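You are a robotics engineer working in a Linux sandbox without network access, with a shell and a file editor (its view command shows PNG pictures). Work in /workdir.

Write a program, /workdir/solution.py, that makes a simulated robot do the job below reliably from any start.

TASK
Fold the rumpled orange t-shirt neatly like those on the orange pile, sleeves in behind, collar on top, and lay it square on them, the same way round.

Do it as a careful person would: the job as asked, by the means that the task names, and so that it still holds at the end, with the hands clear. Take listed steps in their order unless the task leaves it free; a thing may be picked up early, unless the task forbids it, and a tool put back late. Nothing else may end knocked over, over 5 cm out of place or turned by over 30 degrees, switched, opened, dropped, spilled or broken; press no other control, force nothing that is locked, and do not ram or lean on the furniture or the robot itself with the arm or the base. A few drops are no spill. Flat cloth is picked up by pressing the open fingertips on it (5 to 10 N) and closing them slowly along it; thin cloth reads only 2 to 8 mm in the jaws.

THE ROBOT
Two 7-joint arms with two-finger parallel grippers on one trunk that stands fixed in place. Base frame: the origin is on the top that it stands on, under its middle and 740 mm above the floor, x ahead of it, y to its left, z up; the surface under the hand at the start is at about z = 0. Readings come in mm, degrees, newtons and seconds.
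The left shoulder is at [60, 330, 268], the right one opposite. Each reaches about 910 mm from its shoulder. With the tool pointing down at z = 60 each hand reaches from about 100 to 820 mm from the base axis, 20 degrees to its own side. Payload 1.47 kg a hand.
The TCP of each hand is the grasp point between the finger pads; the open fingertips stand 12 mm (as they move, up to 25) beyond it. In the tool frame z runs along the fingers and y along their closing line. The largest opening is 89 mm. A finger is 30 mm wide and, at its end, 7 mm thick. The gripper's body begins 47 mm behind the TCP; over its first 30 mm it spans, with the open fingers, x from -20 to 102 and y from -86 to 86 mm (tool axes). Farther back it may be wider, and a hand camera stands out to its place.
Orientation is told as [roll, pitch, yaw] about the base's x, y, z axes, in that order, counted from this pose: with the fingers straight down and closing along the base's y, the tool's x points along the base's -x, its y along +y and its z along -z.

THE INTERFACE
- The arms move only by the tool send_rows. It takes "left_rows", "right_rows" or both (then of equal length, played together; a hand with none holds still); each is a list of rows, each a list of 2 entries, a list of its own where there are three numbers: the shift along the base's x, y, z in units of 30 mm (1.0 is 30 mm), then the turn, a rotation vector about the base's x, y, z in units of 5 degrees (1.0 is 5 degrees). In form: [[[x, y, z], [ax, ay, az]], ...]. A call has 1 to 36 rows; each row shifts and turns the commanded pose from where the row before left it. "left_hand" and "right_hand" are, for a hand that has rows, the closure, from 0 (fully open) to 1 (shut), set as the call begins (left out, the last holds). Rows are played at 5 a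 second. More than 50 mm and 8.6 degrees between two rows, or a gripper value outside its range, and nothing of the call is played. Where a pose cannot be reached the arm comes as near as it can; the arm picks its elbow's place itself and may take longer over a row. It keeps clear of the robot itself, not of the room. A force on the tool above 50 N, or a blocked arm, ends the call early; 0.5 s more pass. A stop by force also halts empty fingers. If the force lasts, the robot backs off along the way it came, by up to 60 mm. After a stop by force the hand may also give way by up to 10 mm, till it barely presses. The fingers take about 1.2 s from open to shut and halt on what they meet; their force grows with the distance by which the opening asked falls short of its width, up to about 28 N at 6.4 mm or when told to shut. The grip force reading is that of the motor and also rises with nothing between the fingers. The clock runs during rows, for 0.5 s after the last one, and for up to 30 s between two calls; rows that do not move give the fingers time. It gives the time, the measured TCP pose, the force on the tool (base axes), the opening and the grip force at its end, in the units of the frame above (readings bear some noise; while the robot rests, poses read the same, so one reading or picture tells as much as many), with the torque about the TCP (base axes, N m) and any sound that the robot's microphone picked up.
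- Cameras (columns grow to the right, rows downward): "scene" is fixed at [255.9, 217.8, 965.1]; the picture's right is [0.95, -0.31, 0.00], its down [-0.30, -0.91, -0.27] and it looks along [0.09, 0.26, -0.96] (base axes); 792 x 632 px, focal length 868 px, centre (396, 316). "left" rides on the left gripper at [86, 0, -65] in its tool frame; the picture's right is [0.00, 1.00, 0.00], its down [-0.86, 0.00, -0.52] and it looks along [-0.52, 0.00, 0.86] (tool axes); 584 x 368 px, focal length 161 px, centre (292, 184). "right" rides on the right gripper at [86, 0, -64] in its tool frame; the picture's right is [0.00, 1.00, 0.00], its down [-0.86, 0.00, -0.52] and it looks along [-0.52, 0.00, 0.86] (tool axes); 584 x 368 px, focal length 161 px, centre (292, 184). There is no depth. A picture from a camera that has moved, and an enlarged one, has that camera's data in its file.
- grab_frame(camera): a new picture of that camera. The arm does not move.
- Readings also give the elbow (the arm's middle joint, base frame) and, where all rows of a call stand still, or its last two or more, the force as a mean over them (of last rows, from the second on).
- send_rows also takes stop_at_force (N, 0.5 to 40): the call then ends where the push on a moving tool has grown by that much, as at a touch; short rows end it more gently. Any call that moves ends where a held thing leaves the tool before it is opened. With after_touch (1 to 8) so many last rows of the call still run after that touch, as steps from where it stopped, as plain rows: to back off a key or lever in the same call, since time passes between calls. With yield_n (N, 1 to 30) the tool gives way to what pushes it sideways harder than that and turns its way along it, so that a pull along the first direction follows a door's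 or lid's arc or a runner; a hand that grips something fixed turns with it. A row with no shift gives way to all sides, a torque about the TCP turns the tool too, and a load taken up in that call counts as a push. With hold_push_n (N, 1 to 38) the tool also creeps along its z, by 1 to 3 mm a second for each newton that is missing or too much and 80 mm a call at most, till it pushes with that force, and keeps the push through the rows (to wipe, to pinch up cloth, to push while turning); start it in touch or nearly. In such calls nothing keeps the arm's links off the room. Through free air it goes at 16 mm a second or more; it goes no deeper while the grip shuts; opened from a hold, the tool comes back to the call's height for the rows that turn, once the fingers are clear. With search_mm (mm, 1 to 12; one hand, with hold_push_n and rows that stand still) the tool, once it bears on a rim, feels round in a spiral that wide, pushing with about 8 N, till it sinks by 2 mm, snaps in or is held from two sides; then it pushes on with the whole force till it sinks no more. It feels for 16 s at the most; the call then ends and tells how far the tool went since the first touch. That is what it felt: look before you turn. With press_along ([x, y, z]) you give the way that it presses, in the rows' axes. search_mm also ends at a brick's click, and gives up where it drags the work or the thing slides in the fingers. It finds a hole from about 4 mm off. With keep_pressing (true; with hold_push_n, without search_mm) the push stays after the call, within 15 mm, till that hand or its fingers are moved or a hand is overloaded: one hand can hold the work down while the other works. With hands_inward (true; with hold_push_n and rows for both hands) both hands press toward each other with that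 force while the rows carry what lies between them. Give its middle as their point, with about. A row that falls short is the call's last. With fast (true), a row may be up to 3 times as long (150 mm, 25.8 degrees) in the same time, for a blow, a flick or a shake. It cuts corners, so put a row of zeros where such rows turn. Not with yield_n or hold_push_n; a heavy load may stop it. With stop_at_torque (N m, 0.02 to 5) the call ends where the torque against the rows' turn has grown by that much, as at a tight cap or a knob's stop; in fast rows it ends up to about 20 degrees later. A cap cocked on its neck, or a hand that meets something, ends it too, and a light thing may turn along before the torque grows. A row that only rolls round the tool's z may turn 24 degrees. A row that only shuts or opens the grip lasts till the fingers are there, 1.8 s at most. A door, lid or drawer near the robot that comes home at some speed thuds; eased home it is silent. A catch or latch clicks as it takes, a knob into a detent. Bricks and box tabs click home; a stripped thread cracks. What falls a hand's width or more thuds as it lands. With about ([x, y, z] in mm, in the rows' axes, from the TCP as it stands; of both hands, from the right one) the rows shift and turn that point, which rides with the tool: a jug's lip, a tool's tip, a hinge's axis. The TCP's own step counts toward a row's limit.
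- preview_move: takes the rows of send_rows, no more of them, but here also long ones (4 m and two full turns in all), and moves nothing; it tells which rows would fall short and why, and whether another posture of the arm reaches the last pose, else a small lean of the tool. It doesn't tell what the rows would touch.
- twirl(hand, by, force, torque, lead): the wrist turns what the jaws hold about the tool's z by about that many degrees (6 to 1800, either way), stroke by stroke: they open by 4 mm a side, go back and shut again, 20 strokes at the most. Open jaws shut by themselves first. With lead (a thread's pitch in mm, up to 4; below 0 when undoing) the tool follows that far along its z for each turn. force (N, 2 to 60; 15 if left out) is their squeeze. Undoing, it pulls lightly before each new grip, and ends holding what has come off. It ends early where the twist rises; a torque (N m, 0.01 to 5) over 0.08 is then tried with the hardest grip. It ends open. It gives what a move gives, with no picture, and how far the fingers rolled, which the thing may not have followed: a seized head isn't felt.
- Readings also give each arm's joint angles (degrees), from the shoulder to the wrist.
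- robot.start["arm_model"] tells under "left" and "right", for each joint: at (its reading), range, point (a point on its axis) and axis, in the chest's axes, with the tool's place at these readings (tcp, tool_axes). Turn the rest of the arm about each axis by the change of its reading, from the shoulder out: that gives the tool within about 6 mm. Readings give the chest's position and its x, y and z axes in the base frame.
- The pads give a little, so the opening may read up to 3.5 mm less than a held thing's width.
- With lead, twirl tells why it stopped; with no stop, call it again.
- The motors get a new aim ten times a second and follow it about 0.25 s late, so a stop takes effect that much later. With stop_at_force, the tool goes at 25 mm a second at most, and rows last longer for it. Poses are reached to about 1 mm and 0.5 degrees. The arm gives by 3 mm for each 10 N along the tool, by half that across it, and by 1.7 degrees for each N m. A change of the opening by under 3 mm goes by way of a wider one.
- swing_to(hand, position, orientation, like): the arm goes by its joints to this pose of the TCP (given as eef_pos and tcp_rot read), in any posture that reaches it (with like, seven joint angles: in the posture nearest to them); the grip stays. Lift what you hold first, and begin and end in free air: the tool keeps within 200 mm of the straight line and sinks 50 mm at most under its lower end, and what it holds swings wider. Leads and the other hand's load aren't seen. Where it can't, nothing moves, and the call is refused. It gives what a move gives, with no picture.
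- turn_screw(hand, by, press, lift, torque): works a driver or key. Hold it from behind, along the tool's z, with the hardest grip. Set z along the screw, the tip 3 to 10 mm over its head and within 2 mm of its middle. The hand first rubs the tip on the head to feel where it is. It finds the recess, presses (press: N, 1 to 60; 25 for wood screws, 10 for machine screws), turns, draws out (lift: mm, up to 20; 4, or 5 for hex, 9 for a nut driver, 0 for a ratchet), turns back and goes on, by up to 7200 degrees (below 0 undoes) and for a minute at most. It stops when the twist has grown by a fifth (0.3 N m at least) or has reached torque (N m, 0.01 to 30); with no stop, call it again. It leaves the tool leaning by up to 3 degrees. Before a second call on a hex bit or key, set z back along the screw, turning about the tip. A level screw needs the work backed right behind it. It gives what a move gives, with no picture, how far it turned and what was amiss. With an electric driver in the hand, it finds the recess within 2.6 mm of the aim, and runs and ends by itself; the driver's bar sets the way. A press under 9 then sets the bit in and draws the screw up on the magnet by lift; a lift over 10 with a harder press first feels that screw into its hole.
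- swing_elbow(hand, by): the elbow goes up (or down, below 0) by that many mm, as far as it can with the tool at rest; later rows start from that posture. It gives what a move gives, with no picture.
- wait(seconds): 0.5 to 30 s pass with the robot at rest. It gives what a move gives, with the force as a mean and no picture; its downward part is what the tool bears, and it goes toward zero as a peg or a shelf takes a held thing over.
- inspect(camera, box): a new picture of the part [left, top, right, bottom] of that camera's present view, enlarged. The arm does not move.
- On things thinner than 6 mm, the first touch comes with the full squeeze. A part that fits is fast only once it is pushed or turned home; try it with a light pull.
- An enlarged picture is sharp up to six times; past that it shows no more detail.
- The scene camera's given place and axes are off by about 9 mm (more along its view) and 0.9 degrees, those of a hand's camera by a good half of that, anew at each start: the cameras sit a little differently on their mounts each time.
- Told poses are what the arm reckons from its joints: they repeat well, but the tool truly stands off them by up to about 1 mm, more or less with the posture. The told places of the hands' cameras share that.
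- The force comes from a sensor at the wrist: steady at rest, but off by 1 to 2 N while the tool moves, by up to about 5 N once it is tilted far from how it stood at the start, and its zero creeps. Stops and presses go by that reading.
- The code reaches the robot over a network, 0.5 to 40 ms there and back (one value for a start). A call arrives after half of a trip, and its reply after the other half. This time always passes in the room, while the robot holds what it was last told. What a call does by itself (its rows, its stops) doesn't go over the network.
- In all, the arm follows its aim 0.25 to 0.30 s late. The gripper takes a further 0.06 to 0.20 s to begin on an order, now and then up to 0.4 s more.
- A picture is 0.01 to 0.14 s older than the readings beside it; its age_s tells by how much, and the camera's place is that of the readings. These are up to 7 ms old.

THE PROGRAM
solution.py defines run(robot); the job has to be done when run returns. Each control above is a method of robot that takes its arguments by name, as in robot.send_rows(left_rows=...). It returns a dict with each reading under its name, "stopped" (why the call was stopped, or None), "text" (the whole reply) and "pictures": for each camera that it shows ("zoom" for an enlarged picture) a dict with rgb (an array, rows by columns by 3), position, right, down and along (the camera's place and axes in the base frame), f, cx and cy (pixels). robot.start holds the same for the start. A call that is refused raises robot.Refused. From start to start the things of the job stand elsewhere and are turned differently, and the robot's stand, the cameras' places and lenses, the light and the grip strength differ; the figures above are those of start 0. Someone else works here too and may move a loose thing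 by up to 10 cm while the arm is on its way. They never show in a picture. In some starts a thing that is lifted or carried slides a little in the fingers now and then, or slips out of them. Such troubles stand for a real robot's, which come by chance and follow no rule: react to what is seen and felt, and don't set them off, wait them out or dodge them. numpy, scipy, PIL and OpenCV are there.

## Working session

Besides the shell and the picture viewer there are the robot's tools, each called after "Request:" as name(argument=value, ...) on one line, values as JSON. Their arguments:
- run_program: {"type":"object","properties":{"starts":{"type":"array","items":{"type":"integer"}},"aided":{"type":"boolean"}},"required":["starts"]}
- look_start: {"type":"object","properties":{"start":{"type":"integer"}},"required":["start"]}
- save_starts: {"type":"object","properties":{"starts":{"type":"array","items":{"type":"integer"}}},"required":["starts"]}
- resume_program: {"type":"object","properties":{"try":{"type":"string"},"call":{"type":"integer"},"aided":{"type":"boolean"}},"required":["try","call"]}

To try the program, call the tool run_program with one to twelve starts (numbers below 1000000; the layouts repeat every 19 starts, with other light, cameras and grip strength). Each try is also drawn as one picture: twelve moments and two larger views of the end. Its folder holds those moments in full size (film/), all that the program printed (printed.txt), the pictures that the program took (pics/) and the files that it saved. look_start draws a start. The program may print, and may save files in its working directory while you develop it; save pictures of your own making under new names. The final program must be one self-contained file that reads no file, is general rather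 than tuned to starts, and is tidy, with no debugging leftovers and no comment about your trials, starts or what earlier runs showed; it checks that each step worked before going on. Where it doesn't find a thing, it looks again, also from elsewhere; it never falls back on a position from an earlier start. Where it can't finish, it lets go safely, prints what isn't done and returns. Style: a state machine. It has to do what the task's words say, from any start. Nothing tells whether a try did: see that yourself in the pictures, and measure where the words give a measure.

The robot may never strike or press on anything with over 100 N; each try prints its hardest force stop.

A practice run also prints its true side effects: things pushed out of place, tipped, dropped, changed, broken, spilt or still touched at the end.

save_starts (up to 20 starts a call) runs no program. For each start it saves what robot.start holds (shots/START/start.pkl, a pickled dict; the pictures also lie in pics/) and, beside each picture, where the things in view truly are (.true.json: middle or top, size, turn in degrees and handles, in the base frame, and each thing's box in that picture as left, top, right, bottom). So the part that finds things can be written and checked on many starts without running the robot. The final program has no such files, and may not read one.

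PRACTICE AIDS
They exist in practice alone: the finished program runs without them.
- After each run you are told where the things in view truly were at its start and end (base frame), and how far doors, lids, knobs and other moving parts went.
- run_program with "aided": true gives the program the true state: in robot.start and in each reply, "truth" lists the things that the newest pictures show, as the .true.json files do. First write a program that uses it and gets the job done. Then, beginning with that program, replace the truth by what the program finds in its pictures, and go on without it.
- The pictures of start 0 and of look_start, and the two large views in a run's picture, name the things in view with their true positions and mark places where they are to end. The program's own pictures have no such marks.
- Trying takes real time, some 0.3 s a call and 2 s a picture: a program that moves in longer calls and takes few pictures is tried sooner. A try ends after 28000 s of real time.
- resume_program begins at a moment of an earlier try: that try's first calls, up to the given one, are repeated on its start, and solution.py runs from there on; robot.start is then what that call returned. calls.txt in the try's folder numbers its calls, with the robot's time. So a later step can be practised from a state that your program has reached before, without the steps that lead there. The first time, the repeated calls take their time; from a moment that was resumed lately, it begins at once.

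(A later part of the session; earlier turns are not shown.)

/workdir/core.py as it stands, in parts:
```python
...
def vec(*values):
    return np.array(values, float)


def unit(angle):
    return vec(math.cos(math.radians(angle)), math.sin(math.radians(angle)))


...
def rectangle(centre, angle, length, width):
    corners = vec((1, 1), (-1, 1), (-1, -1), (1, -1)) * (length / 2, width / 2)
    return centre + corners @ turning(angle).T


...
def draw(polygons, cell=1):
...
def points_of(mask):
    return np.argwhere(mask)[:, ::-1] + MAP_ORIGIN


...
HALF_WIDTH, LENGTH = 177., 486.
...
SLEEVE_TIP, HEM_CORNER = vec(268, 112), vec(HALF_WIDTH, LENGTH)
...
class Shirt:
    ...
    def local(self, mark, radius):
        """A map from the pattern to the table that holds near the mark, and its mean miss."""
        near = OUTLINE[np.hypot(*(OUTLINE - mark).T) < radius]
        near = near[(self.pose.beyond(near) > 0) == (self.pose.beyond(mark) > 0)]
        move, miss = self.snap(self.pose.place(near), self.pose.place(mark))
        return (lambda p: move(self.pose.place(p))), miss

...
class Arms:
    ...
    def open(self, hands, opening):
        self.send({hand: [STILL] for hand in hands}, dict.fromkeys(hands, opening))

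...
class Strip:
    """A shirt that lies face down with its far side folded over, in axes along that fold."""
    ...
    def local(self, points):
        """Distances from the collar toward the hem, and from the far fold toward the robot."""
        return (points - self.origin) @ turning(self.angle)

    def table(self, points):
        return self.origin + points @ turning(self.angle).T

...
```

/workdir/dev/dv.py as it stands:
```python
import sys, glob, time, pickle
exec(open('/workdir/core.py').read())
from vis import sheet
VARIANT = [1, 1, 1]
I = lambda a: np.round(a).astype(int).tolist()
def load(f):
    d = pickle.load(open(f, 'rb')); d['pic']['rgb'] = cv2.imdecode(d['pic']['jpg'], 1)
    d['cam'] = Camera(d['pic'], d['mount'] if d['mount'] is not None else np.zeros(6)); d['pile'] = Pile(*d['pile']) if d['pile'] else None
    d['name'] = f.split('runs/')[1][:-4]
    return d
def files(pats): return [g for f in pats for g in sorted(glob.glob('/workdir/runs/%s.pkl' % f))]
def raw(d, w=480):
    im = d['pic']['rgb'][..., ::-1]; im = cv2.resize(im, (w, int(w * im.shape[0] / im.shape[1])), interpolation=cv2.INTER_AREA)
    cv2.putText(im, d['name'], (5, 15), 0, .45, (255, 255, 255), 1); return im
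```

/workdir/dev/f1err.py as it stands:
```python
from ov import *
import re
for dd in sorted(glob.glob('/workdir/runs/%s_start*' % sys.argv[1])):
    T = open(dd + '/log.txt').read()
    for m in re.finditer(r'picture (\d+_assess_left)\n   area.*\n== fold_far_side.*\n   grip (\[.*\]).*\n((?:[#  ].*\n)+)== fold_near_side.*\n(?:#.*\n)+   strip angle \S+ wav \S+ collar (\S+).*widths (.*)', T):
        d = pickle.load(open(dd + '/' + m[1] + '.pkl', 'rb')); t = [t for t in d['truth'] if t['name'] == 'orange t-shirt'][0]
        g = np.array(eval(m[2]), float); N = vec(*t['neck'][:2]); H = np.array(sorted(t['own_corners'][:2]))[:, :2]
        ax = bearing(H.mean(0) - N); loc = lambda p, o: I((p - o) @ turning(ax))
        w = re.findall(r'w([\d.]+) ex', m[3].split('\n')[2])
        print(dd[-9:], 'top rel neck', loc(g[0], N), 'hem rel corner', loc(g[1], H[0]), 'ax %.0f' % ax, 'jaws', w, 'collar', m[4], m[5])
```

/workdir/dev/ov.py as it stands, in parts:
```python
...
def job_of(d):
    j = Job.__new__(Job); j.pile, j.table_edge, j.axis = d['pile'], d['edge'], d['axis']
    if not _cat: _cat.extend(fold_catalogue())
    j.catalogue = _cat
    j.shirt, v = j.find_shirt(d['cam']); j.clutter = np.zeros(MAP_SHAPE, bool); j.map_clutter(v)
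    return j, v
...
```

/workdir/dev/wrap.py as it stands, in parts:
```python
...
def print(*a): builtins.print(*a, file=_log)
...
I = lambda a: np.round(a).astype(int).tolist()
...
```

```bash
cd /workdir/dev; grep -B9 'caught no cloth' ../runs/026_start12/log.txt | cut -c1-200; python land.py 026 | cut -c1-170; echo; python land.py 027 | cut -c1-170;  python f1err.py 026;  python f1err.py 027
```

```text
#100 1367r 217.9s | L [440, 500, 590] F[-0.1, 0.3, 0.1] w88.8 ex44 | R [369, 67, 347] F[-0.5, -0.2, -0.2] w88.8 ex177 
#101 picture 101_assess_right
#102 picture 102_assess_left
   area 154548 ink 2182 fit 0.973 [422.9, 451.89, 10.52, 357.96, 144.92, 0.03, -0.0]
== fold_far_side (after call 102)
   grip [[341, 235], [267, 670], [100, 38], [100, 468]] 100
#103 1382r 222.9s | L [267, 671, 31] F[-0.4, -0.1, 0.9] w38.0 ex123 | R [340, 244, 35] F[-0.1, 0.1, 3.1] w37.5 ex262 
#104 1396r 224.5s | L [268, 671, 27] F[-0.9, -0.6, 6.1] w38.4 ex124 | R [340, 244, 35] F[-0.1, -0.7, 4.0] w38.0 ex262 hold_push_n
#105 1411r 226.0s | L [269, 672, 27] F[-0.7, -0.7, 7.4] w3.7 ex125 | R [340, 244, 35] F[-0.6, -1.3, 5.6] w0.0 ex261 hold_push_n
fold_far_side: the right hand caught no cloth
--
#108 1443r 232.5s | L [440, 500, 590] F[-0.2, 0.1, 0.0] w88.8 ex42 | R [368, 66, 347] F[-0.6, -0.1, -0.2] w88.8 ex161 
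#109 picture 109_assess_right
#110 picture 110_assess_left
   area 153615 ink 2263 fit 0.972 [424.0, 453.52, 10.16, -0.88, 139.81, 0.02, -0.0]
== fold_far_side (after call 110)
   grip [[339, 236], [270, 671], [100, 38], [100, 468]] 99
#111 1454r 237.7s | L [269, 671, 32] F[-0.3, 0.1, 0.4] w37.5 ex124 | R [339, 246, 35] F[-0.7, -0.7, 3.5] w38.4 ex255 
#112 1467r 239.2s | L [270, 672, 27] F[-0.9, -1.3, 6.9] w38.0 ex128 | R [339, 246, 35] F[-0.6, -2.3, 6.6] w38.9 ex255 hold_push_n
#113 1524r 244.8s | L [270, 672, 28] F[-0.4, -0.5, 4.9] w4.8 ex128 | R [338, 245, 36] F[-2.6, -2.2, 6.8] w0.0 ex256 hold_push_n
fold_far_side: the right hand caught no cloth
26_start0 058_assess_left top 51.0 [2.0, 21.0, 30.0, 8.0]
26_start0 071 turn_o [175, 72] R [573, 267] ax 96 w 366 top 44.0 N [23, 173] H [[363, -17], [384, 256]] S [[-11, 7], [74, 392]]
26_start0 082 turn_o [142, 53] R [573, 255] ax 94 w 420 top 24.0 N [-40, 107] H [[436, -10], [421, 299]] S [[82, 96], [64, 365]]
26_start0 093 turn_o [142, 53] R [573, 257] ax 94 w 418 top 28.0 N [-53, 103] H [[433, 1], [406, 312]] S [[66, 102], [49, 325]]
26_start0 104 fold_f [100, 38] R [572, 238] ax 96 w 441 top 29.0 N [-19, 70] H [[452, 39], [443, 266]] S [[82, 114], [77, 317]]
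26_start1 058_assess_left top 43.0 [2.0, 16.0, 11.0, 9.0]
26_start1 070 turn_o [175, 72] R [576, 231] ax 92 w 375 top 35.0 N [34, 102] H [[360, -45], [371, 259]] S [[1, -41], [13, 359]]
26_start1 081 turn_o [210, 94] R [575, 250] ax 94 w 394 top 37.0 N [-24, 155] H [[403, -22], [430, 314]] S [[50, 46], [47, 264]]
26_start1 092 turn_o [142, 53] R [575, 231] ax 92 w 424 top 26.0 N [-49, 100] H [[435, -4], [404, 294]] S [[72, 111], [52, 325]]
26_start1 105 fold_f [100, 38] R [575, 230] ax 94 w 452 top 28.0 N [-18, 73] H [[462, 21], [447, 259]] S [[84, 116], [92, 299]]
26_start1 114_lay_on_pile_left top 34.0 [20.0, 7.0, 6.0, 22.0]
26_start1 121_lay_on_pile_left top 539.0 [48.0, 76.0, 416.0, 348.0]
6_start10 058_assess_left top 54.0 [17.0, 14.0, 33.0, 2.0]
6_start10 072 turn_o [210, 94] R [573, 282] ax 100 w 374 top 33.0 N [-35, 200] H [[376, -22], [231, 259]] S [[-10, -21], [109, 417]]
6_start10 083 turn_o [142, 53] R [559, 240] ax 88 w 418 top 32.0 N [-47, 107] H [[422, -25], [408, 288]] S [[65, 76], [45, 356]]
6_start10 094 fold_f [100, 38] R [572, 249] ax 98 w 441 top 27.0 N [-18, 86] H [[451, 29], [446, 265]] S [[76, 116], [86, 266]]
6_start10 110 turn_o [142, 53] R [559, 240] ax 88 w 429 top 23.0 N [-38, 102] H [[445, -5], [407, 308]] S [[69, 104], [62, 308]]
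6_start12 064_assess_left top 63.0 [4.0, 12.0, 31.0, 2.0]
6_start12 080 turn_o [210, 94] R [571, 288] ax 96 w 355 top 43.0 N [4, 217] H [[358, -45], [403, 261]] S [[-24, -15], [83, 358]]
6_start12 091 turn_o [142, 53] R [570, 289] ax 98 w 453 top 32.0 N [-25, 80] H [[461, 0], [412, 309]] S [[97, 106], [48, 312]]
6_start12 102 turn_o [142, 53] R [571, 292] ax 98 w 438 top 24.0 N [-32, 110] H [[454, 3], [429, 307]] S [[72, 95], [81, 350]]
26_start2 058_assess_left top 42.0 [11.0, 19.0, 28.0, 4.0]
26_start2 072 turn_o [210, 94] R [570, 292] ax 101 w 374 top 41.0 N [1, 214] H [[376, -31], [262, 234]] S [[-20, -14], [116, 417]]
26_start2 103 turn_o [142, 53] R [568, 234] ax 95 w 434 top 33.0 N [424, 210] H [[-15, -10], [179, 33]] S [[518, 28], [162, 316]]
26_start2 115 turn_o [210, 94] R [572, 292] ax 102 w 384 top 55.0 N [-2, 171] H [[380, -35], [395, 301]] S [[-13, -2], [64, 399]]
26_start3 058_assess_left top 60.0 [8.0, 22.0, 26.0, 5.0]
26_start3 070 turn_o [210, 94] R [577, 231] ax 92 w 346 top 40.0 N [-68, 195] H [[359, -33], [248, 274]] S [[-36, -19], [71, 403]]
26_start3 111 turn_o [142, 53] R [572, 232] ax 95 w 437 top 36.0 N [-1, 121] H [[457, 44], [350, 170]] S [[2, 79], [239, 253]]
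26_start3 122 turn_o [142, 53] R [577, 231] ax 92 w 412 top 32.0 N [-17, 147] H [[394, 77], [386, 223]] S [[36, 74], [144, 339]]
26_start4 075_assess_left top 46.0 [1.0, 2.0, 6.0, 2.0]
26_start4 086 turn_o [142, 53] R [558, 248] ax 88 w 440 top 28.0 N [-28, 19] H [[445, 11], [385, 284]] S [[66, 81], [40, 274]]
26_start4 117 turn_o [142, 53] R [566, 243] ax 95 w 413 top 38.0 N [416, 49] H [[41, 36], [3, 38]] S [[411, 114], [264, 250]]
26_start5 060_assess_left top 44.0 [2.0, 16.0, 34.0, 5.0]
26_start5 073 turn_o [175, 72] R [579, 277] ax 96 w 364 top 35.0 N [58, 178] H [[362, -36], [323, 212]] S [[-23, -27], [76, 397]]
26_start5 084 turn_o [142, 53] R [582, 276] ax 96 w 373 top 40.0 N [70, 61] H [[398, 40], [386, 294]] S [[78, 107], [27, 317]]
26_start5 095 turn_o [210, 94] R [579, 298] ax 101 w 387 top 39.0 N [-59, 140] H [[395, -13], [387, 308]] S [[19, 59], [53, 287]]
26_start5 106 fold_f [100, 38] R [579, 273] ax 102 w 444 top 28.0 N [-13, 69] H [[448, 39], [447, 257]] S [[75, 122], [81, 317]]
26_start5 115_lay_on_pile_left top 31.0 [14.0, 7.0, 6.0, 26.0]
26_start5 122_lay_on_pile_left top 536.0 [75.0, 79.0, 408.0, 398.0]
26_start6 062_assess_left top 54.0 [17.0, 16.0, 32.0, 3.0]
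26_start6 074 turn_o [210, 94] R [576, 231] ax 92 w 363 top 32.0 N [-56, 203] H [[361, -25], [409, 292]] S [[-24, -36], [79, 416]]
26_start6 085 fold_f [100, 38] R [576, 232] ax 94 w 444 top 27.0 N [-18, 94] H [[454, 35], [454, 264]] S [[87, 132], [103, 327]]
26_start6 094_lay_on_pile_left top 35.0 [20.0, 18.0, 5.0, 32.0]
26_start6 105_lay_on_pile_left top 531.0 [65.0, 72.0, 399.0, 385.0]
26_start7 062_assess_left top 45.0 [2.0, 4.0, 13.0, 5.0]
26_start7 084_assess_left top 27.0 [8.0, 15.0, 6.0, 14.0]
26_start7 096 turn_o [142, 53] R [575, 231] ax 92 w 407 top 29.0 N [-30, 127] H [[397, -28], [421, 285]] S [[67, 95], [47, 321]]
26_start7 107 turn_o [142, 53] R [575, 231] ax 92 w 437 top 31.0 N [-36, 110] H [[444, -3], [409, 321]] S [[66, 99], [51, 342]]
26_start7 118 fold_f [100, 38] R [575, 232] ax 94 w 450 top 29.0 N [-12, 90] H [[450, 35], [452, 250]] S [[93, 110], [97, 278]]
26_start8 058_assess_left top 34.0 [17.0, 16.0, 5.0, 11.0]
26_start8 070 turn_o [175, 72] R [580, 256] ax 94 w 385 top 44.0 N [46, 98] H [[378, -40], [343, 297]] S [[14, -35], [0, 353]]
26_start8 081 turn_o [210, 94] R [580, 264] ax 96 w 377 top 39.0 N [60, 133] H [[392, -30], [409, 310]] S [[25, 65], [46, 306]]
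26_start8 092 turn_o [142, 53] R [579, 244] ax 92 w 415 top 37.0 N [-45, 113] H [[432, -10], [403, 304]] S [[62, 96], [66, 286]]
26_start8 103 fold_f [100, 38] R [580, 231] ax 94 w 445 top 27.0 N [-18, 70] H [[458, 33], [442, 262]] S [[84, 130], [90, 305]]
26_start8 112_lay_on_pile_left top 36.0 [19.0, 7.0, 14.0, 16.0]
26_start9 058_assess_left top 35.0 [12.0, 12.0, 10.0, 7.0]
26_start9 070 turn_o [175, 72] R [575, 264] ax 94 w 369 top 35.0 N [55, 107] H [[380, -42], [332, 285]] S [[22, -24], [45, 350]]
26_start9 088 turn_o [175, 72] R [571, 237] ax 95 w 427 top 45.0 N [237, 33] H [[-13, 13], [151, 157]] S [[485, -37], [-21, -12]]
26_start9 106 turn_o [175, 72] R [574, 215] ax 95 w 473 top 33.0 N [64, 151] H [[472, 18], [307, 204]] S [[-9, 26], [292, 293]]
26_start9 117 turn_o [142, 53] R [576, 246] ax 90 w 396 top 36.0 N [-32, 120] H [[376, -49], [144, -31]] S [[61, 91], [90, 288]]

7_start10 060_assess_left top 50.0 [2.0, 2.0, 41.0, 7.0]
7_start10 086_assess_left top 35.0 [3.0, 2.0, 1.0, 9.0]
7_start10 099 turn_o [175, 72] R [573, 284] ax 98 w 430 top 36.0 N [2, 136] H [[418, 16], [449, 219]] S [[61, 66], [143, 358]]
7_start10 110 fold_f [100, 38] R [574, 263] ax 98 w 405 top 35.0 N [-16, 97] H [[438, 25], [426, 243]] S [[75, 127], [85, 307]]
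7_start10 119_lay_on_pile_left top 41.0 [15.0, 28.0, 6.0, 20.0]
7_start10 126_lay_on_pile_left top 543.0 [74.0, 92.0, 416.0, 380.0]
7_start10 163_assess_left top 34.0 [5.0, 2.0, 20.0, 22.0]
7_start10 175 turn_o [142, 53] R [572, 288] ax 98 w 386 top 40.0 N [-16, 115] H [[375, -34], [386, 250]] S [[31, -47], [63, 365]]
7_start10 186 fold_f [100, 38] R [573, 264] ax 98 w 442 top 30.0 N [-7, 124] H [[447, 7], [454, 244]] S [[64, 82], [134, 332]]
7_start10 202 turn_o [142, 53] R [572, 285] ax 98 w 427 top 30.0 N [-34, 101] H [[441, -5], [411, 264]] S [[78, 98], [72, 328]]
7_start10 213 fold_f [100, 38] R [573, 264] ax 98 w 434 top 35.0 N [-13, 94] H [[441, 0], [439, 236]] S [[62, 98], [110, 279]]
7_start10 222_lay_on_pile_left top 40.0 [16.0, 8.0, 10.0, 18.0]
7_start10 233 fold_f [100, 38] R [573, 264] ax 98 w 424 top 37.0 N [-26, 100] H [[436, -12], [438, 227]] S [[49, 95], [93, 292]]
7_start10 242_lay_on_pile_left top 39.0 [11.0, 8.0, 11.0, 19.0]
7_start10 249_lay_on_pile_left top 544.0 [74.0, 87.0, 435.0, 399.0]
7_start11 058_assess_left top 53.0 [11.0, 2.0, 48.0, 10.0]
7_start11 076_assess_left top 30.0 [17.0, 15.0, 10.0, 20.0]
7_start11 099_assess_left top 36.0 [19.0, 5.0, 24.0, 1.0]
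7_start11 111 turn_o [142, 53] R [576, 257] ax 94 w 406 top 33.0 N [39, 108] H [[409, -12], [368, 287]] S [[40, 62], [15, 360]]
7_start11 122 turn_o [210, 94] R [574, 282] ax 98 w 392 top 41.0 N [67, 119] H [[400, -8], [395, 314]] S [[50, 51], [49, 358]]
7_start11 133 turn_o [142, 53] R [576, 257] ax 94 w 398 top 35.0 N [-41, 106] H [[398, 16], [364, 276]] S [[51, 109], [14, 312]]
7_start11 144 turn_o [142, 53] R [576, 257] ax 94 w 391 top 33.0 N [-38, 93] H [[408, 3], [384, 246]] S [[45, 97], [26, 326]]
7_start11 155 turn_o [142, 53] R [575, 257] ax 94 w 401 top 34.0 N [-56, 86] H [[376, 68], [427, 171]] S [[39, 92], [95, 293]]
7_start11 166 turn_o [142, 53] R [576, 257] ax 94 w 441 top 36.0 N [-20, 114] H [[448, -5], [421, 261]] S [[84, 94], [80, 320]]
7_start11 177 turn_o [142, 53] R [576, 257] ax 94 w 417 top 33.0 N [-55, 77] H [[421, 23], [391, 271]] S [[62, 106], [44, 292]]
7_start11 188 turn_o [142, 53] R [576, 256] ax 94 w 405 top 34.0 N [-65, 79] H [[415, 19], [379, 259]] S [[51, 95], [27, 275]]
7_start11 206 turn_o [142, 53] R [576, 110] ax 97 w 529 top 35.0 N [102, 227] H [[503, 31], [341, 113]] S [[3, -15], [365, 329]]
7_start12 139_assess_left top 59.0 [2.0, 10.0, 1.0, 54.0]
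7_start12 150 turn_o [142, 53] R [570, 315] ax 99 w 363 top 39.0 N [-39, 104] H [[392, -16], [418, 252]] S [[54, 49], [97, 307]]
7_start12 161 turn_o [142, 53] R [569, 315] ax 101 w 409 top 37.0 N [-28, 96] H [[436, -3], [409, 257]] S [[64, 77], [82, 281]]
7_start12 172 turn_o [142, 53] R [569, 316] ax 101 w 429 top 32.0 N [-19, 79] H [[434, 26], [413, 233]] S [[80, 113], [84, 250]]
7_start12 185 turn_o [142, 53] R [570, 316] ax 101 w 403 top 35.0 N [-23, 87] H [[424, -3], [433, 162]] S [[36, 66], [136, 202]]
7_start12 196 turn_o [142, 53] R [570, 316] ax 101 w 389 top 42.0 N [-37, 58] H [[416, 54], [353, 196]] S [[60, 92], [42, 175]]
7_start12 207 turn_o [142, 53] R [570, 316] ax 101 w 394 top 49.0 N [-45, 85] H [[366, 44], [378, 184]] S [[45, -6], [64, 141]]
7_start14 058_assess_left top 47.0 [17.0, 17.0, 30.0, 3.0]
7_start14 070 turn_o [142, 53] R [574, 288] ax 98 w 398 top 33.0 N [44, 100] H [[399, -25], [309, 199]] S [[51, -8], [18, 351]]
7_start14 082 turn_o [210, 94] R [570, 316] ax 105 w 396 top 44.0 N [52, 94] H [[354, 2], [423, 195]] S [[24, 65], [62, 352]]
7_start14 093 turn_o [142, 53] R [573, 288] ax 98 w 409 top 43.0 N [-10, 175] H [[423, -7], [391, 263]] S [[26, 52], [134, 290]]
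7_start14 104 turn_o [142, 53] R [572, 284] ax 98 w 432 top 39.0 N [-18, 116] H [[443, -8], [387, 253]] S [[52, 28], [105, 345]]
7_start14 117 turn_o [142, 53] R [573, 288] ax 98 w 418 top 33.0 N [-34, 104] H [[430, -13], [382, 254]] S [[36, 15], [87, 346]]
7_start14 128 turn_o [142, 53] R [572, 285] ax 98 w 341 top 32.0 N [-10, 101] H [[384, 55], [397, 266]] S [[70, 109], [95, 311]]
7_start14 139 turn_o [142, 53] R [572, 289] ax 98 w 419 top 42.0 N [-5, 151] H [[416, 40], [400, 248]] S [[17, 43], [157, 305]]
7_start14 150 turn_o [142, 53] R [572, 288] ax 98 w 443 top 37.0 N [-12, 109] H [[435, 27], [402, 243]] S [[35, 24], [122, 350]]
7_start14 168 turn_o [142, 53] R [575, 137] ax 97 w 382 top 46.0 N [220, 121] H [[115, 324], [394, 328]] S [[-29, -6], [384, 8]]
7_start14 186 turn_o [142, 53] R [576, 137] ax 97 w 506 top 34.0 N [117, 202] H [[522, 21], [335, 183]] S [[-3, 8], [368, 317]]
7_start15 049_assess_left top 38.0 [6.0, 9.0, 12.0, 14.0]
7_start15 074_assess_left top 30.0 [2.0, 11.0, 4.0, 3.0]
7_start15 085 turn_o [142, 53] R [576, 260] ax 94 w 380 top 37.0 N [156, -51] H [[414, -7], [416, 287]] S [[428, -56], [80, -3]]
7_start15 103 turn_o [142, 53] R [577, 110] ax 97 w 463 top 29.0 N [92, 200] H [[527, -31], [320, 152]] S [[-16, 0], [349, 304]]
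7_start15 114 turn_o [142, 53] R [576, 261] ax 94 w 410 top 32.0 N [-49, 115] H [[426, 0], [397, 281]] S [[51, 110], [43, 341]]
7_start15 125 turn_o [142, 53] R [578, 260] ax 94 w 428 top 29.0 N [-34, 103] H [[441, 1], [430, 283]] S [[67, 107], [67, 347]]
7_start15 136 fold_f [100, 38] R [578, 231] ax 94 w 438 top 36.0 N [-24, 86] H [[442, 46], [433, 241]] S [[64, 107], [85, 306]]
7_start15 145_lay_on_pile_left top 37.0 [11.0, 7.0, 5.0, 29.0]
7_start15 152_lay_on_pile_left top 539.0 [96.0, 95.0, 432.0, 435.0]
7_start15 193_assess_left top 53.0 [10.0, 11.0, 16.0, 16.0]
7_start15 205 turn_o [142, 53] R [575, 260] ax 94 w 395 top 42.0 N [-43, 146] H [[386, -18], [379, 234]] S [[17, -32], [73, 362]]
7_start15 216 turn_o [142, 53] R [577, 261] ax 94 w 411 top 35.0 N [-48, 129] H [[418, -6], [396, 262]] S [[48, 48], [69, 372]]
7_start15 227 fold_f [100, 38] R [578, 231] ax 94 w 435 top 28.0 N [-31, 91] H [[443, 11], [438, 231]] S [[73, 125], [103, 311]]
7_start15 236_lay_on_pile_left top 36.0 [6.0, 8.0, 12.0, 30.0]
7_start15 243_lay_on_pile_left top 539.0 [77.0, 90.0, 432.0, 396.0]
7_start16 062_assess_left top 55.0 [12.0, 2.0, 35.0, 1.0]
7_start16 080_assess_left top 38.0 [11.0, 4.0, 9.0, 26.0]
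7_start16 092 turn_o [142, 53] R [575, 307] ax 97 w 408 top 44.0 N [-16, 88] H [[397, -19], [261, 232]] S [[76, 34], [64, 353]]
7_start16 110 turn_o [142, 53] R [580, 137] ax 97 w 456 top 55.0 N [243, 62] H [[-12, 12], [158, 225]] S [[-10, -10], [457, 11]]
7_start16 129 turn_o [142, 53] R [579, 137] ax 97 w 510 top 37.0 N [102, 195] H [[529, 3], [298, 179]] S [[10, -43], [362, 313]]
7_start16 140 turn_o [142, 53] R [576, 308] ax 98 w 416 top 35.0 N [-43, 84] H [[434, -28], [409, 237]] S [[83, 107], [32, 319]]
7_start16 151 turn_o [142, 53] R [575, 314] ax 99 w 417 top 35.0 N [-17, 91] H [[445, -4], [418, 266]] S [[59, 75], [90, 294]]
7_start16 162 turn_o [142, 53] R [576, 314] ax 99 w 416 top 39.0 N [-21, 90] H [[432, -6], [398, 239]] S [[63, 87], [63, 271]]
7_start16 173 fold_f [100, 58] R [574, 315] ax 103 w 398 top 33.0 N [-37, 67] H [[436, 36], [392, 270]] S [[75, 74], [67, 275]]
7_start16 189 turn_o [142, 77] R [575, 302] ax 90 w 406 top 35.0 N [-52, 80] H [[414, 29], [387, 263]] S [[37, 84], [70, 273]]
7_start16 200 fold_f [100, 42] R [576, 314] ax 105 w 423 top 42.0 N [-5, 82] H [[448, -8], [440, 195]] S [[92, 73], [122, 234]]
7_start16 238_assess_left top 43.0 [7.0, 8.0, 12.0, 4.0]
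7_start17 066_assess_left top 46.0 [16.0, 17.0, 2.0, 28.0]
7_start17 085_assess_left top 37.0 [6.0, 5.0, 12.0, 1.0]
7_start17 106_assess_left top 39.0 [2.0, 11.0, 1.0, 9.0]
7_start17 117 turn_o [142, 53] R [573, 311] ax 101 w 392 top 60.0 N [100, 19] H [[395, -2], [430, 267]] S [[53, 20], [381, 29]]
7_start17 135 turn_o [142, 53] R [575, 179] ax 97 w 465 top 34.0 N [32, 112] H [[521, -8], [347, 190]] S [[-19, 90], [270, 261]]
7_start17 148 turn_o [142, 53] R [570, 312] ax 101 w 383 top 51.0 N [136, 23] H [[402, 312], [80, 357]] S [[401, -7], [8, 49]]
7_start17 177 turn_o [142, 53] R [574, 179] ax 97 w 456 top 29.0 N [332, 196] H [[-25, 50], [223, 228]] S [[499, -14], [61, 257]]
7_start17 189 turn_o [142, 53] R [570, 312] ax 101 w 404 top 36.0 N [-17, 83] H [[394, -14], [387, 202]] S [[67, 52], [27, 361]]
7_start17 200 turn_o [142, 53] R [571, 312] ax 102 w 390 top 34.0 N [-7, 75] H [[438, 46], [391, 257]] S [[73, 101], [102, 300]]
27_start3 058_assess_left top 42.0 [14.0, 24.0, 29.0, 11.0]
27_start3 070 turn_o [142, 53] R [577, 261] ax 94 w 347 top 32.0 N [55, 91] H [[375, -32], [346, 249]] S [[34, 16], [16, 348]]
27_start3 092 turn_o [142, 53] R [578, 110] ax 97 w 458 top 27.0 N [243, 53] H [[44, 303], [380, 314]] S [[462, -10], [-19, -10]]
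27_start3 110 turn_o [142, 53] R [578, 110] ax 97 w 531 top 32.0 N [140, 186] H [[539, 21], [331, 194]] S [[2, 0], [400, 289]]
27_start3 121 turn_o [142, 53] R [576, 275] ax 96 w 364 top 38.0 N [-45, 117] H [[356, 0], [304, 126]] S [[52, 92], [52, 327]]
27_start3 132 turn_o [142, 53] R [577, 274] ax 96 w 389 top 35.0 N [-34, 85] H [[377, -35], [391, 168]] S [[71, 87], [44, 326]]
27_start3 143 turn_o [142, 53] R [576, 274] ax 96 w 388 top 37.0 N [-19, 95] H [[424, -6], [363, 234]] S [[56, 101], [116, 308]]
27_start3 154 turn_o [142, 53] R [578, 271] ax 96 w 368 top 36.0 N [-35, 108] H [[375, -7], [417, 207]] S [[59, 94], [84, 309]]
27_start3 165 turn_o [142, 53] R [577, 271] ax 96 w 420 top 35.0 N [-23, 78] H [[429, 9], [380, 183]] S [[68, 85], [134, 266]]
27_start3 176 turn_o [142, 53] R [577, 271] ax 96 w 347 top 36.0 N [-53, 113] H [[350, 28], [388, 189]] S [[49, 79], [58, 245]]
27_start3 187 turn_o [142, 53] R [576, 271] ax 96 w 401 top 37.0 N [-2, 40] H [[418, 9], [419, 106]] S [[47, 61], [131, 210]]
27_start3 198 turn_o [142, 53] R [577, 271] ax 96 w 423 top 42.0 N [-15, 2] H [[436, -5], [415, 83]] S [[61, 27], [111, 186]]
27_start3 216 turn_o [142, 53] R [578, 110] ax 97 w 490 top 34.0 N [412, 197] H [[183, -33], [-7, 13]] S [[481, -47], [152, 297]]
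27_start4 062_assess_left top 50.0 [16.0, 18.0, 28.0, 11.0]
27_start4 074 turn_o [142, 53] R [570, 316] ax 101 w 408 top 38.0 N [70, 84] H [[405, -24], [378, 265]] S [[65, 22], [42, 351]]
27_start4 093 turn_o [142, 53] R [574, 133] ax 97 w 508 top 33.0 N [390, 172] H [[-34, 9], [215, 207]] S [[526, -4], [124, 239]]
27_start4 105 turn_o [175, 72] R [572, 286] ax 96 w 369 top 33.0 N [90, 121] H [[370, -35], [386, 278]] S [[36, 9], [111, 371]]
27_start4 123 turn_o [175, 72] R [573, 132] ax 97 w 425 top 34.0 N [255, 45] H [[395, 313], [75, 329]] S [[-9, -2], [449, 45]]
27_start4 149 turn_o [175, 72] R [574, 131] ax 97 w 451 top 68.0 N [-15, 7] H [[450, 8], [345, 246]] S [[3, 160], [184, 182]]
27_start4 160 turn_o [142, 53] R [571, 316] ax 101 w 433 top 39.0 N [-10, 88] H [[444, -1], [430, 257]] S [[69, 76], [103, 316]]
27_start4 171 turn_o [142, 53] R [570, 316] ax 101 w 402 top 30.0 N [-37, 91] H [[430, -9], [410, 248]] S [[78, 96], [66, 318]]
27_start4 182 fold_f [100, 42] R [571, 315] ax 105 w 434 top 32.0 N [-6, 71] H [[450, 23], [442, 222]] S [[78, 110], [110, 277]]
27_start4 191_lay_on_pile_left top 42.0 [34.0, 7.0, 14.0, 21.0]
27_start4 200_lay_on_pile_left top 551.0 [85.0, 108.0, 429.0, 387.0]
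27_start5 060_assess_left top 60.0 [16.0, 12.0, 29.0, 1.0]
27_start5 072 turn_o [175, 72] R [578, 295] ax 98 w 392 top 34.0 N [58, 109] H [[377, -40], [252, 240]] S [[4, -15], [53, 346]]
27_start5 083 turn_o [210, 94] R [577, 314] ax 103 w 338 top 37.0 N [-1, 116] H [[303, -26], [267, 281]] S [[49, 51], [54, 336]]
27_start5 136 turn_o [210, 94] R [582, 172] ax 97 w 445 top 54.0 N [426, 58] H [[-21, 2], [177, 221]] S [[476, 100], [254, 205]]
27_start5 150 turn_o [210, 94] R [576, 314] ax 103 w 358 top 40.0 N [-40, 173] H [[348, -32], [391, 247]] S [[-27, -21], [87, 322]]
27_start5 161 turn_o [142, 53] R [577, 305] ax 99 w 427 top 27.0 N [-38, 79] H [[443, 0], [402, 281]] S [[64, 92], [60, 320]]
27_start5 172 fold_f [100, 42] R [577, 307] ax 105 w 440 top 34.0 N [-13, 68] H [[448, 8], [439, 226]] S [[90, 94], [100, 304]]
27_start5 181_lay_on_pile_left top 47.0 [17.0, 8.0, 13.0, 37.0]
27_start5 190_lay_on_pile_left top 534.0 [75.0, 103.0, 425.0, 366.0]
27_start6 062_assess_left top 46.0 [20.0, 17.0, 32.0, 5.0]
27_start6 074 turn_o [142, 53] R [576, 231] ax 94 w 405 top 30.0 N [28, 86] H [[387, -49], [359, 265]] S [[21, -16], [-15, 340]]
27_start6 085 turn_o [210, 94] R [576, 231] ax 94 w 414 top 31.0 N [-20, 169] H [[412, -6], [441, 307]] S [[20, 57], [118, 398]]
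27_start6 097 turn_o [142, 53] R [576, 232] ax 94 w 441 top 28.0 N [-40, 95] H [[455, -2], [402, 285]] S [[96, 100], [52, 334]]
27_start6 108 fold_f [100, 38] R [576, 232] ax 94 w 451 top 31.0 N [-9, 86] H [[456, 24], [457, 255]] S [[78, 120], [112, 320]]
27_start6 119_lay_on_pile_left top 40.0 [19.0, 7.0, 10.0, 22.0]
27_start6 130 fold_f [100, 54] R [576, 231] ax 94 w 405 top 39.0 N [-43, 80] H [[415, 12], [420, 250]] S [[38, 120], [57, 324]]
27_start6 139_lay_on_pile_left top 39.0 [16.0, 7.0, 14.0, 18.0]
27_start6 146_lay_on_pile_left top 539.0 [83.0, 88.0, 433.0, 436.0]
27_start6 199_assess_left top 44.0 [22.0, 2.0, 1.0, 1.0]
27_start6 210 turn_o [210, 94] R [576, 231] ax 94 w 379 top 35.0 N [-7, 178] H [[422, -7], [450, 288]] S [[21, 19], [145, 362]]
27_start6 221 turn_o [142, 53] R [576, 231] ax 94 w 430 top 32.0 N [-44, 102] H [[440, 0], [393, 289]] S [[66, 85], [41, 323]]
27_start6 232 fold_f [100, 38] R [576, 231] ax 94 w 443 top 35.0 N [-9, 93] H [[445, 13], [457, 246]] S [[58, 87], [104, 319]]
27_start6 241_lay_on_pile_left top 44.0 [22.0, 7.0, 6.0, 18.0]
27_start9 058_assess_left top 30.0 [9.0, 1.0, 7.0, 4.0]
27_start9 070 turn_o [142, 53] R [574, 314] ax 103 w 395 top 33.0 N [93, 87] H [[407, -20], [379, 266]] S [[51, 77], [94, 351]]
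27_start9 088 turn_o [142, 53] R [576, 110] ax 97 w 450 top 44.0 N [254, 61] H [[437, 303], [108, 332]] S [[-15, -10], [473, 20]]
27_start9 109 turn_o [142, 53] R [576, 110] ax 97 w 398 top 52.0 N [-6, 13] H [[375, 29], [306, 217]] S [[26, -34], [-17, 27]]
27_start9 127 turn_o [142, 53] R [577, 110] ax 97 w 514 top 49.0 N [46, 10] H [[522, 0], [286, 216]] S [[155, -5], [-29, 2]]
27_start9 145 turn_o [142, 53] R [576, 110] ax 97 w 465 top 36.0 N [44, 131] H [[499, 15], [307, 220]] S [[-38, 70], [281, 284]]
27_start9 156 turn_o [142, 53] R [573, 312] ax 103 w 411 top 33.0 N [-44, 60] H [[430, -4], [399, 276]] S [[82, 94], [19, 337]]
27_start9 167 fold_f [100, 38] R [575, 246] ax 96 w 437 top 33.0 N [-19, 69] H [[450, 40], [443, 241]] S [[71, 127], [85, 325]]
27_start9 176_lay_on_pile_left top 43.0 [11.0, 8.0, 12.0, 32.0]
27_start9 183_lay_on_pile_left top 533.0 [48.0, 76.0, 403.0, 327.0]
27_start9 226_assess_left top 44.0 [17.0, 11.0, 16.0, 1.0]
26_start0 top rel neck [33, 114] hem rel corner [-19, -53] ax 100 jaws ['4.8', '3.6'] collar 92.6 [313, 344, 284, 285, 282, 282]
26_start1 top rel neck [31, 115] hem rel corner [-11, -33] ax 97 jaws ['4.4', '4.7'] collar 95.4 [298, 343, 293, 283, 290, 291]
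6_start10 top rel neck [22, 115] hem rel corner [-16, -47] ax 91 jaws ['4.4', '3.6'] collar 112.7 [305, 319, 292, 292, 291, 287]
26_start5 top rel neck [18, 110] hem rel corner [-16, -46] ax 102 jaws ['3.6', '4.5'] collar 101.0 [310, 341, 288, 284, 283, 281]
26_start6 top rel neck [15, 117] hem rel corner [-14, -47] ax 83 jaws ['3.5', '3.5'] collar 106.8 [314, 352, 297, 286, 287, 292]
26_start7 top rel neck [22, 124] hem rel corner [-12, -40] ax 98 jaws ['3.9', '3.6'] collar 118.9 [316, 350, 302, 297, 296, 293]
26_start8 top rel neck [37, 109] hem rel corner [-17, -46] ax 96 jaws ['4.0', '4.4'] collar 90.8 [301, 339, 285, 287, 287, 286]
7_start10 top rel neck [29, 119] hem rel corner [-35, -35] ax 95 jaws ['4.4', '3.6'] collar 112.2 [314, 351, 294, 294, 293, 291]
7_start10 top rel neck [-1, 156] hem rel corner [-12, -23] ax 97 jaws ['3.6', '3.6'] collar 143.8 [319, 371, 320, 289, 286, 290]
7_start10 top rel neck [25, 124] hem rel corner [-11, -10] ax 101 jaws ['5.1', '5.1'] collar 104.3 [281, 325, 297, 298, 294, 293]
7_start15 top rel neck [40, 119] hem rel corner [-25, -50] ax 99 jaws ['4.5', '4.5'] collar 108.2 [305, 348, 283, 282, 282, 279]
7_start15 top rel neck [34, 114] hem rel corner [-12, -27] ax 94 jaws ['4.8', '3.2'] collar 114.7 [268, 335, 275, 264, 271, 275]
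7_start16 top rel neck [16, 128] hem rel corner [-48, 45] ax 103 jaws ['2.4', '4.4'] collar 98.9 [300, 339, 303, 316, 327, 332]
7_start16 top rel neck [33, 127] hem rel corner [-31, -4] ax 98 jaws ['4.8', '3.6'] collar 124.7 [271, 315, 300, 300, 297, 289]
27_start4 top rel neck [29, 121] hem rel corner [-26, -28] ax 105 jaws ['4.1', '4.1'] collar 110.3 [272, 329, 282, 282, 286, 281]
27_start5 top rel neck [31, 123] hem rel corner [-17, -26] ax 107 jaws ['3.6', '3.6'] collar 98.3 [288, 345, 290, 288, 288, 283]
27_start6 top rel neck [20, 118] hem rel corner [-13, -30] ax 99 jaws ['4.1', '4.3'] collar 118.8 [288, 356, 303, 290, 292, 290]
27_start6 top rel neck [21, 127] hem rel corner [-4, -21] ax 99 jaws ['3.5', '4.1'] collar 108.4 [293, 351, 305, 294, 295, 291]
27_start9 top rel neck [36, 113] hem rel corner [-20, -49] ax 113 jaws ['3.5', '3.5'] collar 94.7 [289, 350, 277, 270, 269, 267]
```

```bash
cd /workdir/dev; cat > geo.py <<'E'
from ov import *
import json
for k in range(19):
    tr = json.load(open(glob.glob('/workdir/shots/%d/pics/*right.true.json' % k)[0]))['things']
    B=[t for t in tr if t['name']=='shirt board'][0]
    R=rectangle(vec(*B['centre'][:2]),B['yaw']-90,310,260); m=draw([R]); P=points_of(m)
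    by=[int(P[abs(P[:,0]-x)<20,1].max(initial=-999)) for x in (250,300,350,400,450,500,550)]
    fs=sorted(glob.glob('/workdir/runs/02[67]_start%d/*assess_left.pkl'%k)); ry=None
    if fs:
        d=load(fs[0]); j,v=job_of(d); P=points_of(j.clutter); P=P[P[:,1]>550]
        ry=[int(P[abs(P[:,0]-x)<20,1].min(initial=999)) for x in (150,200,250,300,350,400,450)]
    print(k,I(B['centre'][:2]),B['yaw']-90,'board ymax at x=250..550',by,'| red ymin at x=150..450',ry, fs and d['edge'])
E
python geo.py
```

```text
0 [316, 54] -14.0 board ymax at x=250..550 [210, 197, 185, 172, 160, 147, -999] | red ymin at x=150..450 [696, 687, 683, 678, 725, 837, 852] 598.0
1 [342, -30] 23.0 board ymax at x=250..550 [80, 101, 122, 144, 150, 41, -77] | red ymin at x=150..450 [698, 687, 685, 680, 738, 842, 856] 600.0
2 [311, 45] 22.0 board ymax at x=250..550 [169, 189, 209, 224, 163, 38, -999] | red ymin at x=150..450 [695, 685, 683, 678, 738, 839, 854] 598.0
3 [352, -49] -12.0 board ymax at x=250..550 [109, 99, 88, 78, 67, 57, 46] | red ymin at x=150..450 [700, 688, 682, 676, 711, 834, 837] 602.0
4 [314, 56] 24.0 board ymax at x=250..550 [178, 201, 223, 238, 176, 63, -999] | red ymin at x=150..450 [697, 687, 683, 678, 726, 837, 854] 598.0
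5 [353, 80] 9.0 board ymax at x=250..550 [198, 206, 214, 222, 230, 233, -999] | red ymin at x=150..450 [700, 690, 687, 681, 730, 845, 861] 605.0
6 [304, -67] -28.0 board ymax at x=250..550 [119, 93, 66, 39, 13, -14, -999] | red ymin at x=150..450 [698, 687, 686, 680, 743, 843, 858] 601.0
7 [312, -57] 22.0 board ymax at x=250..550 [66, 86, 107, 122, 63, -61, -999] | red ymin at x=150..450 [699, 688, 686, 682, 749, 848, 861] 600.0
8 [337, 24] -12.0 board ymax at x=250..550 [179, 168, 158, 147, 137, 126, -999] | red ymin at x=150..450 [698, 688, 685, 680, 730, 844, 856] 605.0
9 [354, 47] -26.0 board ymax at x=250..550 [226, 228, 203, 179, 154, 130, 105] | red ymin at x=150..450 [696, 686, 681, 676, 718, 836, 852] 601.0
10 [308, 26] 18.0 board ymax at x=250..550 [150, 167, 183, 198, 150, -3, -999] | red ymin at x=150..450 [698, 688, 686, 680, 739, 841, 857] 599.0
11 [350, 27] -17.0 board ymax at x=250..550 [197, 184, 169, 154, 138, 123, 108] | red ymin at x=150..450 [702, 690, 688, 683, 748, 849, 863] 601.0
12 [335, 108] -10.0 board ymax at x=250..550 [258, 250, 241, 232, 223, 214, -999] | red ymin at x=150..450 [696, 686, 682, 677, 730, 838, 853] 597.0
13 [328, 45] 12.0 board ymax at x=250..550 [165, 176, 186, 197, 204, 74, -999] | red ymin at x=150..450 None []
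14 [350, 44] 16.0 board ymax at x=250..550 [156, 170, 185, 199, 212, 151, -23] | red ymin at x=150..450 [697, 686, 684, 679, 741, 842, 856] 599.0
15 [343, 21] -23.0 board ymax at x=250..550 [201, 188, 167, 146, 125, 104, 83] | red ymin at x=150..450 [699, 689, 686, 681, 728, 841, 858] 602.0
16 [310, 67] 24.0 board ymax at x=250..550 [191, 213, 236, 249, 178, 66, -999] | red ymin at x=150..450 [701, 691, 689, 683, 747, 847, 862] 603.0
17 [351, 90] 1.0 board ymax at x=250..550 [218, 219, 220, 221, 222, 223, -999] | red ymin at x=150..450 [695, 686, 683, 677, 734, 838, 855] 598.0
18 [337, -29] 12.0 board ymax at x=250..550 [89, 100, 110, 121, 130, 42, -999] | red ymin at x=150..450 None []
```

```bash
cd /workdir/dev; cat > f2.py <<'E'
from ov import *
import re
for f in files(sys.argv[1:]):
    d=load(f); j,v=job_of(d); st=Strip(j.shirt,d['axis']); sh=j.shirt
    L=open(f.rsplit('/',1)[0]+'/log.txt').read(); t=L[L.index('picture '+d['name'].split('/')[1]):][:3000]
    if 'lay_on_pile' not in t.split('== ')[1][:20]: continue
    cuff = sh.corner(st.table(vec(SLEEVE_TIP[1], st.collar + SLEEVE_TIP[0])), unit(st.angle + 105))
    corner = sh.corner(st.table(vec(st.length, st.collar + HALF_WIDTH)), unit(st.angle + 45))
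    R=[(I(st.local(vec(*eval(m[1])[:2]))),I(st.local(vec(*eval(m[2])[:2])))) for m in re.finditer(r'L (\[.*?\]) F.*?R (\[.*?\]) F',t.split('== ')[0])]
    m=re.findall(r'strip angle.*(collar \S+).*(widths .*)',t)
    print(d['name'][:16],'cuff',I(st.local(cuff)),'corner',I(st.local(corner)),'pinch LR',R[-4],'land LR',R[-2],m[0][0],*m[1])
E
python f2.py '02[67]*/*fold_near_side_left'
```

```text
026_start1/105_f cuff [126, 348] corner [496, 289] pinch LR ([476, 284], [134, 332]) land LR ([473, 132], [128, 101]) collar 95.4 collar 101.2 widths [193, 189, 187, 187, 189, 189]
026_start5/106_f cuff [113, 352] corner [495, 278] pinch LR ([475, 271], [121, 336]) land LR ([472, 156], [111, 110]) collar 101.0 collar 108.4 widths [208, 206, 207, 206, 209, 211]
026_start6/085_f cuff [115, 351] corner [500, 292] pinch LR ([479, 285], [124, 336]) land LR ([476, 155], [120, 121]) collar 106.8 collar 108.6 widths [211, 208, 212, 205, 198, 201]
026_start8/103_f cuff [137, 350] corner [484, 289] pinch LR ([464, 283], [142, 335]) land LR ([462, 124], [131, 92]) collar 90.8 collar 99.1 widths [204, 199, 196, 192, 189, 178]
027_start10/110_ cuff [118, 352] corner [483, 281] pinch LR ([462, 276], [132, 342]) land LR ([459, 156], [127, 114]) collar 112.2 collar 114.2 widths [215, 214, 217, 219, 228, 225]
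027_start10/213_ cuff [145, 336] corner [478, 301] pinch LR ([459, 291], [151, 322]) land LR ([455, 141], [140, 114]) collar 104.3 collar 123.6 widths [207, 206, 211, 211, 200, 195]
027_start10/233_ cuff [140, 337] corner [482, 296] pinch LR ([463, 287], [145, 323]) land LR ([460, 145], [136, 116]) collar 108.5 collar 115.2 widths [209, 209, 209, 213, 206, 205]
027_start15/136_ cuff [138, 357] corner [488, 276] pinch LR ([468, 270], [165, 331]) land LR ([465, 163], [156, 132]) collar 108.2 collar 108.2 widths [213, 216, 218, 222, 224, 225]
027_start15/227_ cuff [160, 344] corner [485, 277] pinch LR ([465, 268], [195, 311]) land LR ([463, 164], [184, 126]) collar 114.7 collar 114.6 widths [216, 208, 210, 223, 220, 218]
027_start4/182_f cuff [149, 337] corner [477, 285] pinch LR ([453, 278], [158, 322]) land LR ([449, 157], [136, 121]) collar 110.3 collar 112.3 widths [214, 210, 209, 219, 220, 207]
027_start5/172_f cuff [148, 358] corner [475, 288] pinch LR ([455, 281], [187, 317]) land LR ([452, 152], [164, 126]) collar 98.3 collar 111.6 widths [219, 208, 208, 214, 215, 199]
027_start6/108_f cuff [153, 369] corner [490, 300] pinch LR ([471, 292], [164, 346]) land LR ([468, 140], [152, 107]) collar 118.8 collar 124.6 widths [211, 212, 214, 215, 207, 199]
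027_start6/130_f cuff [126, 358] corner [487, 288] pinch LR ([468, 280], [141, 338]) land LR ([466, 152], [135, 114]) collar 91.7 collar 95.9 widths [218, 217, 218, 220, 220, 214]
027_start6/232_f cuff [145, 363] corner [489, 297] pinch LR ([471, 289], [157, 344]) land LR ([468, 143], [147, 118]) collar 108.4 collar 124.4 widths [224, 221, 220, 218, 216, 207]
027_start9/167_f cuff [140, 360] corner [487, 263] pinch LR ([467, 256], [183, 322]) land LR ([465, 178], [168, 127]) collar 94.7 collar 112.8 widths [205, 207, 209, 212, 209, 208]
```

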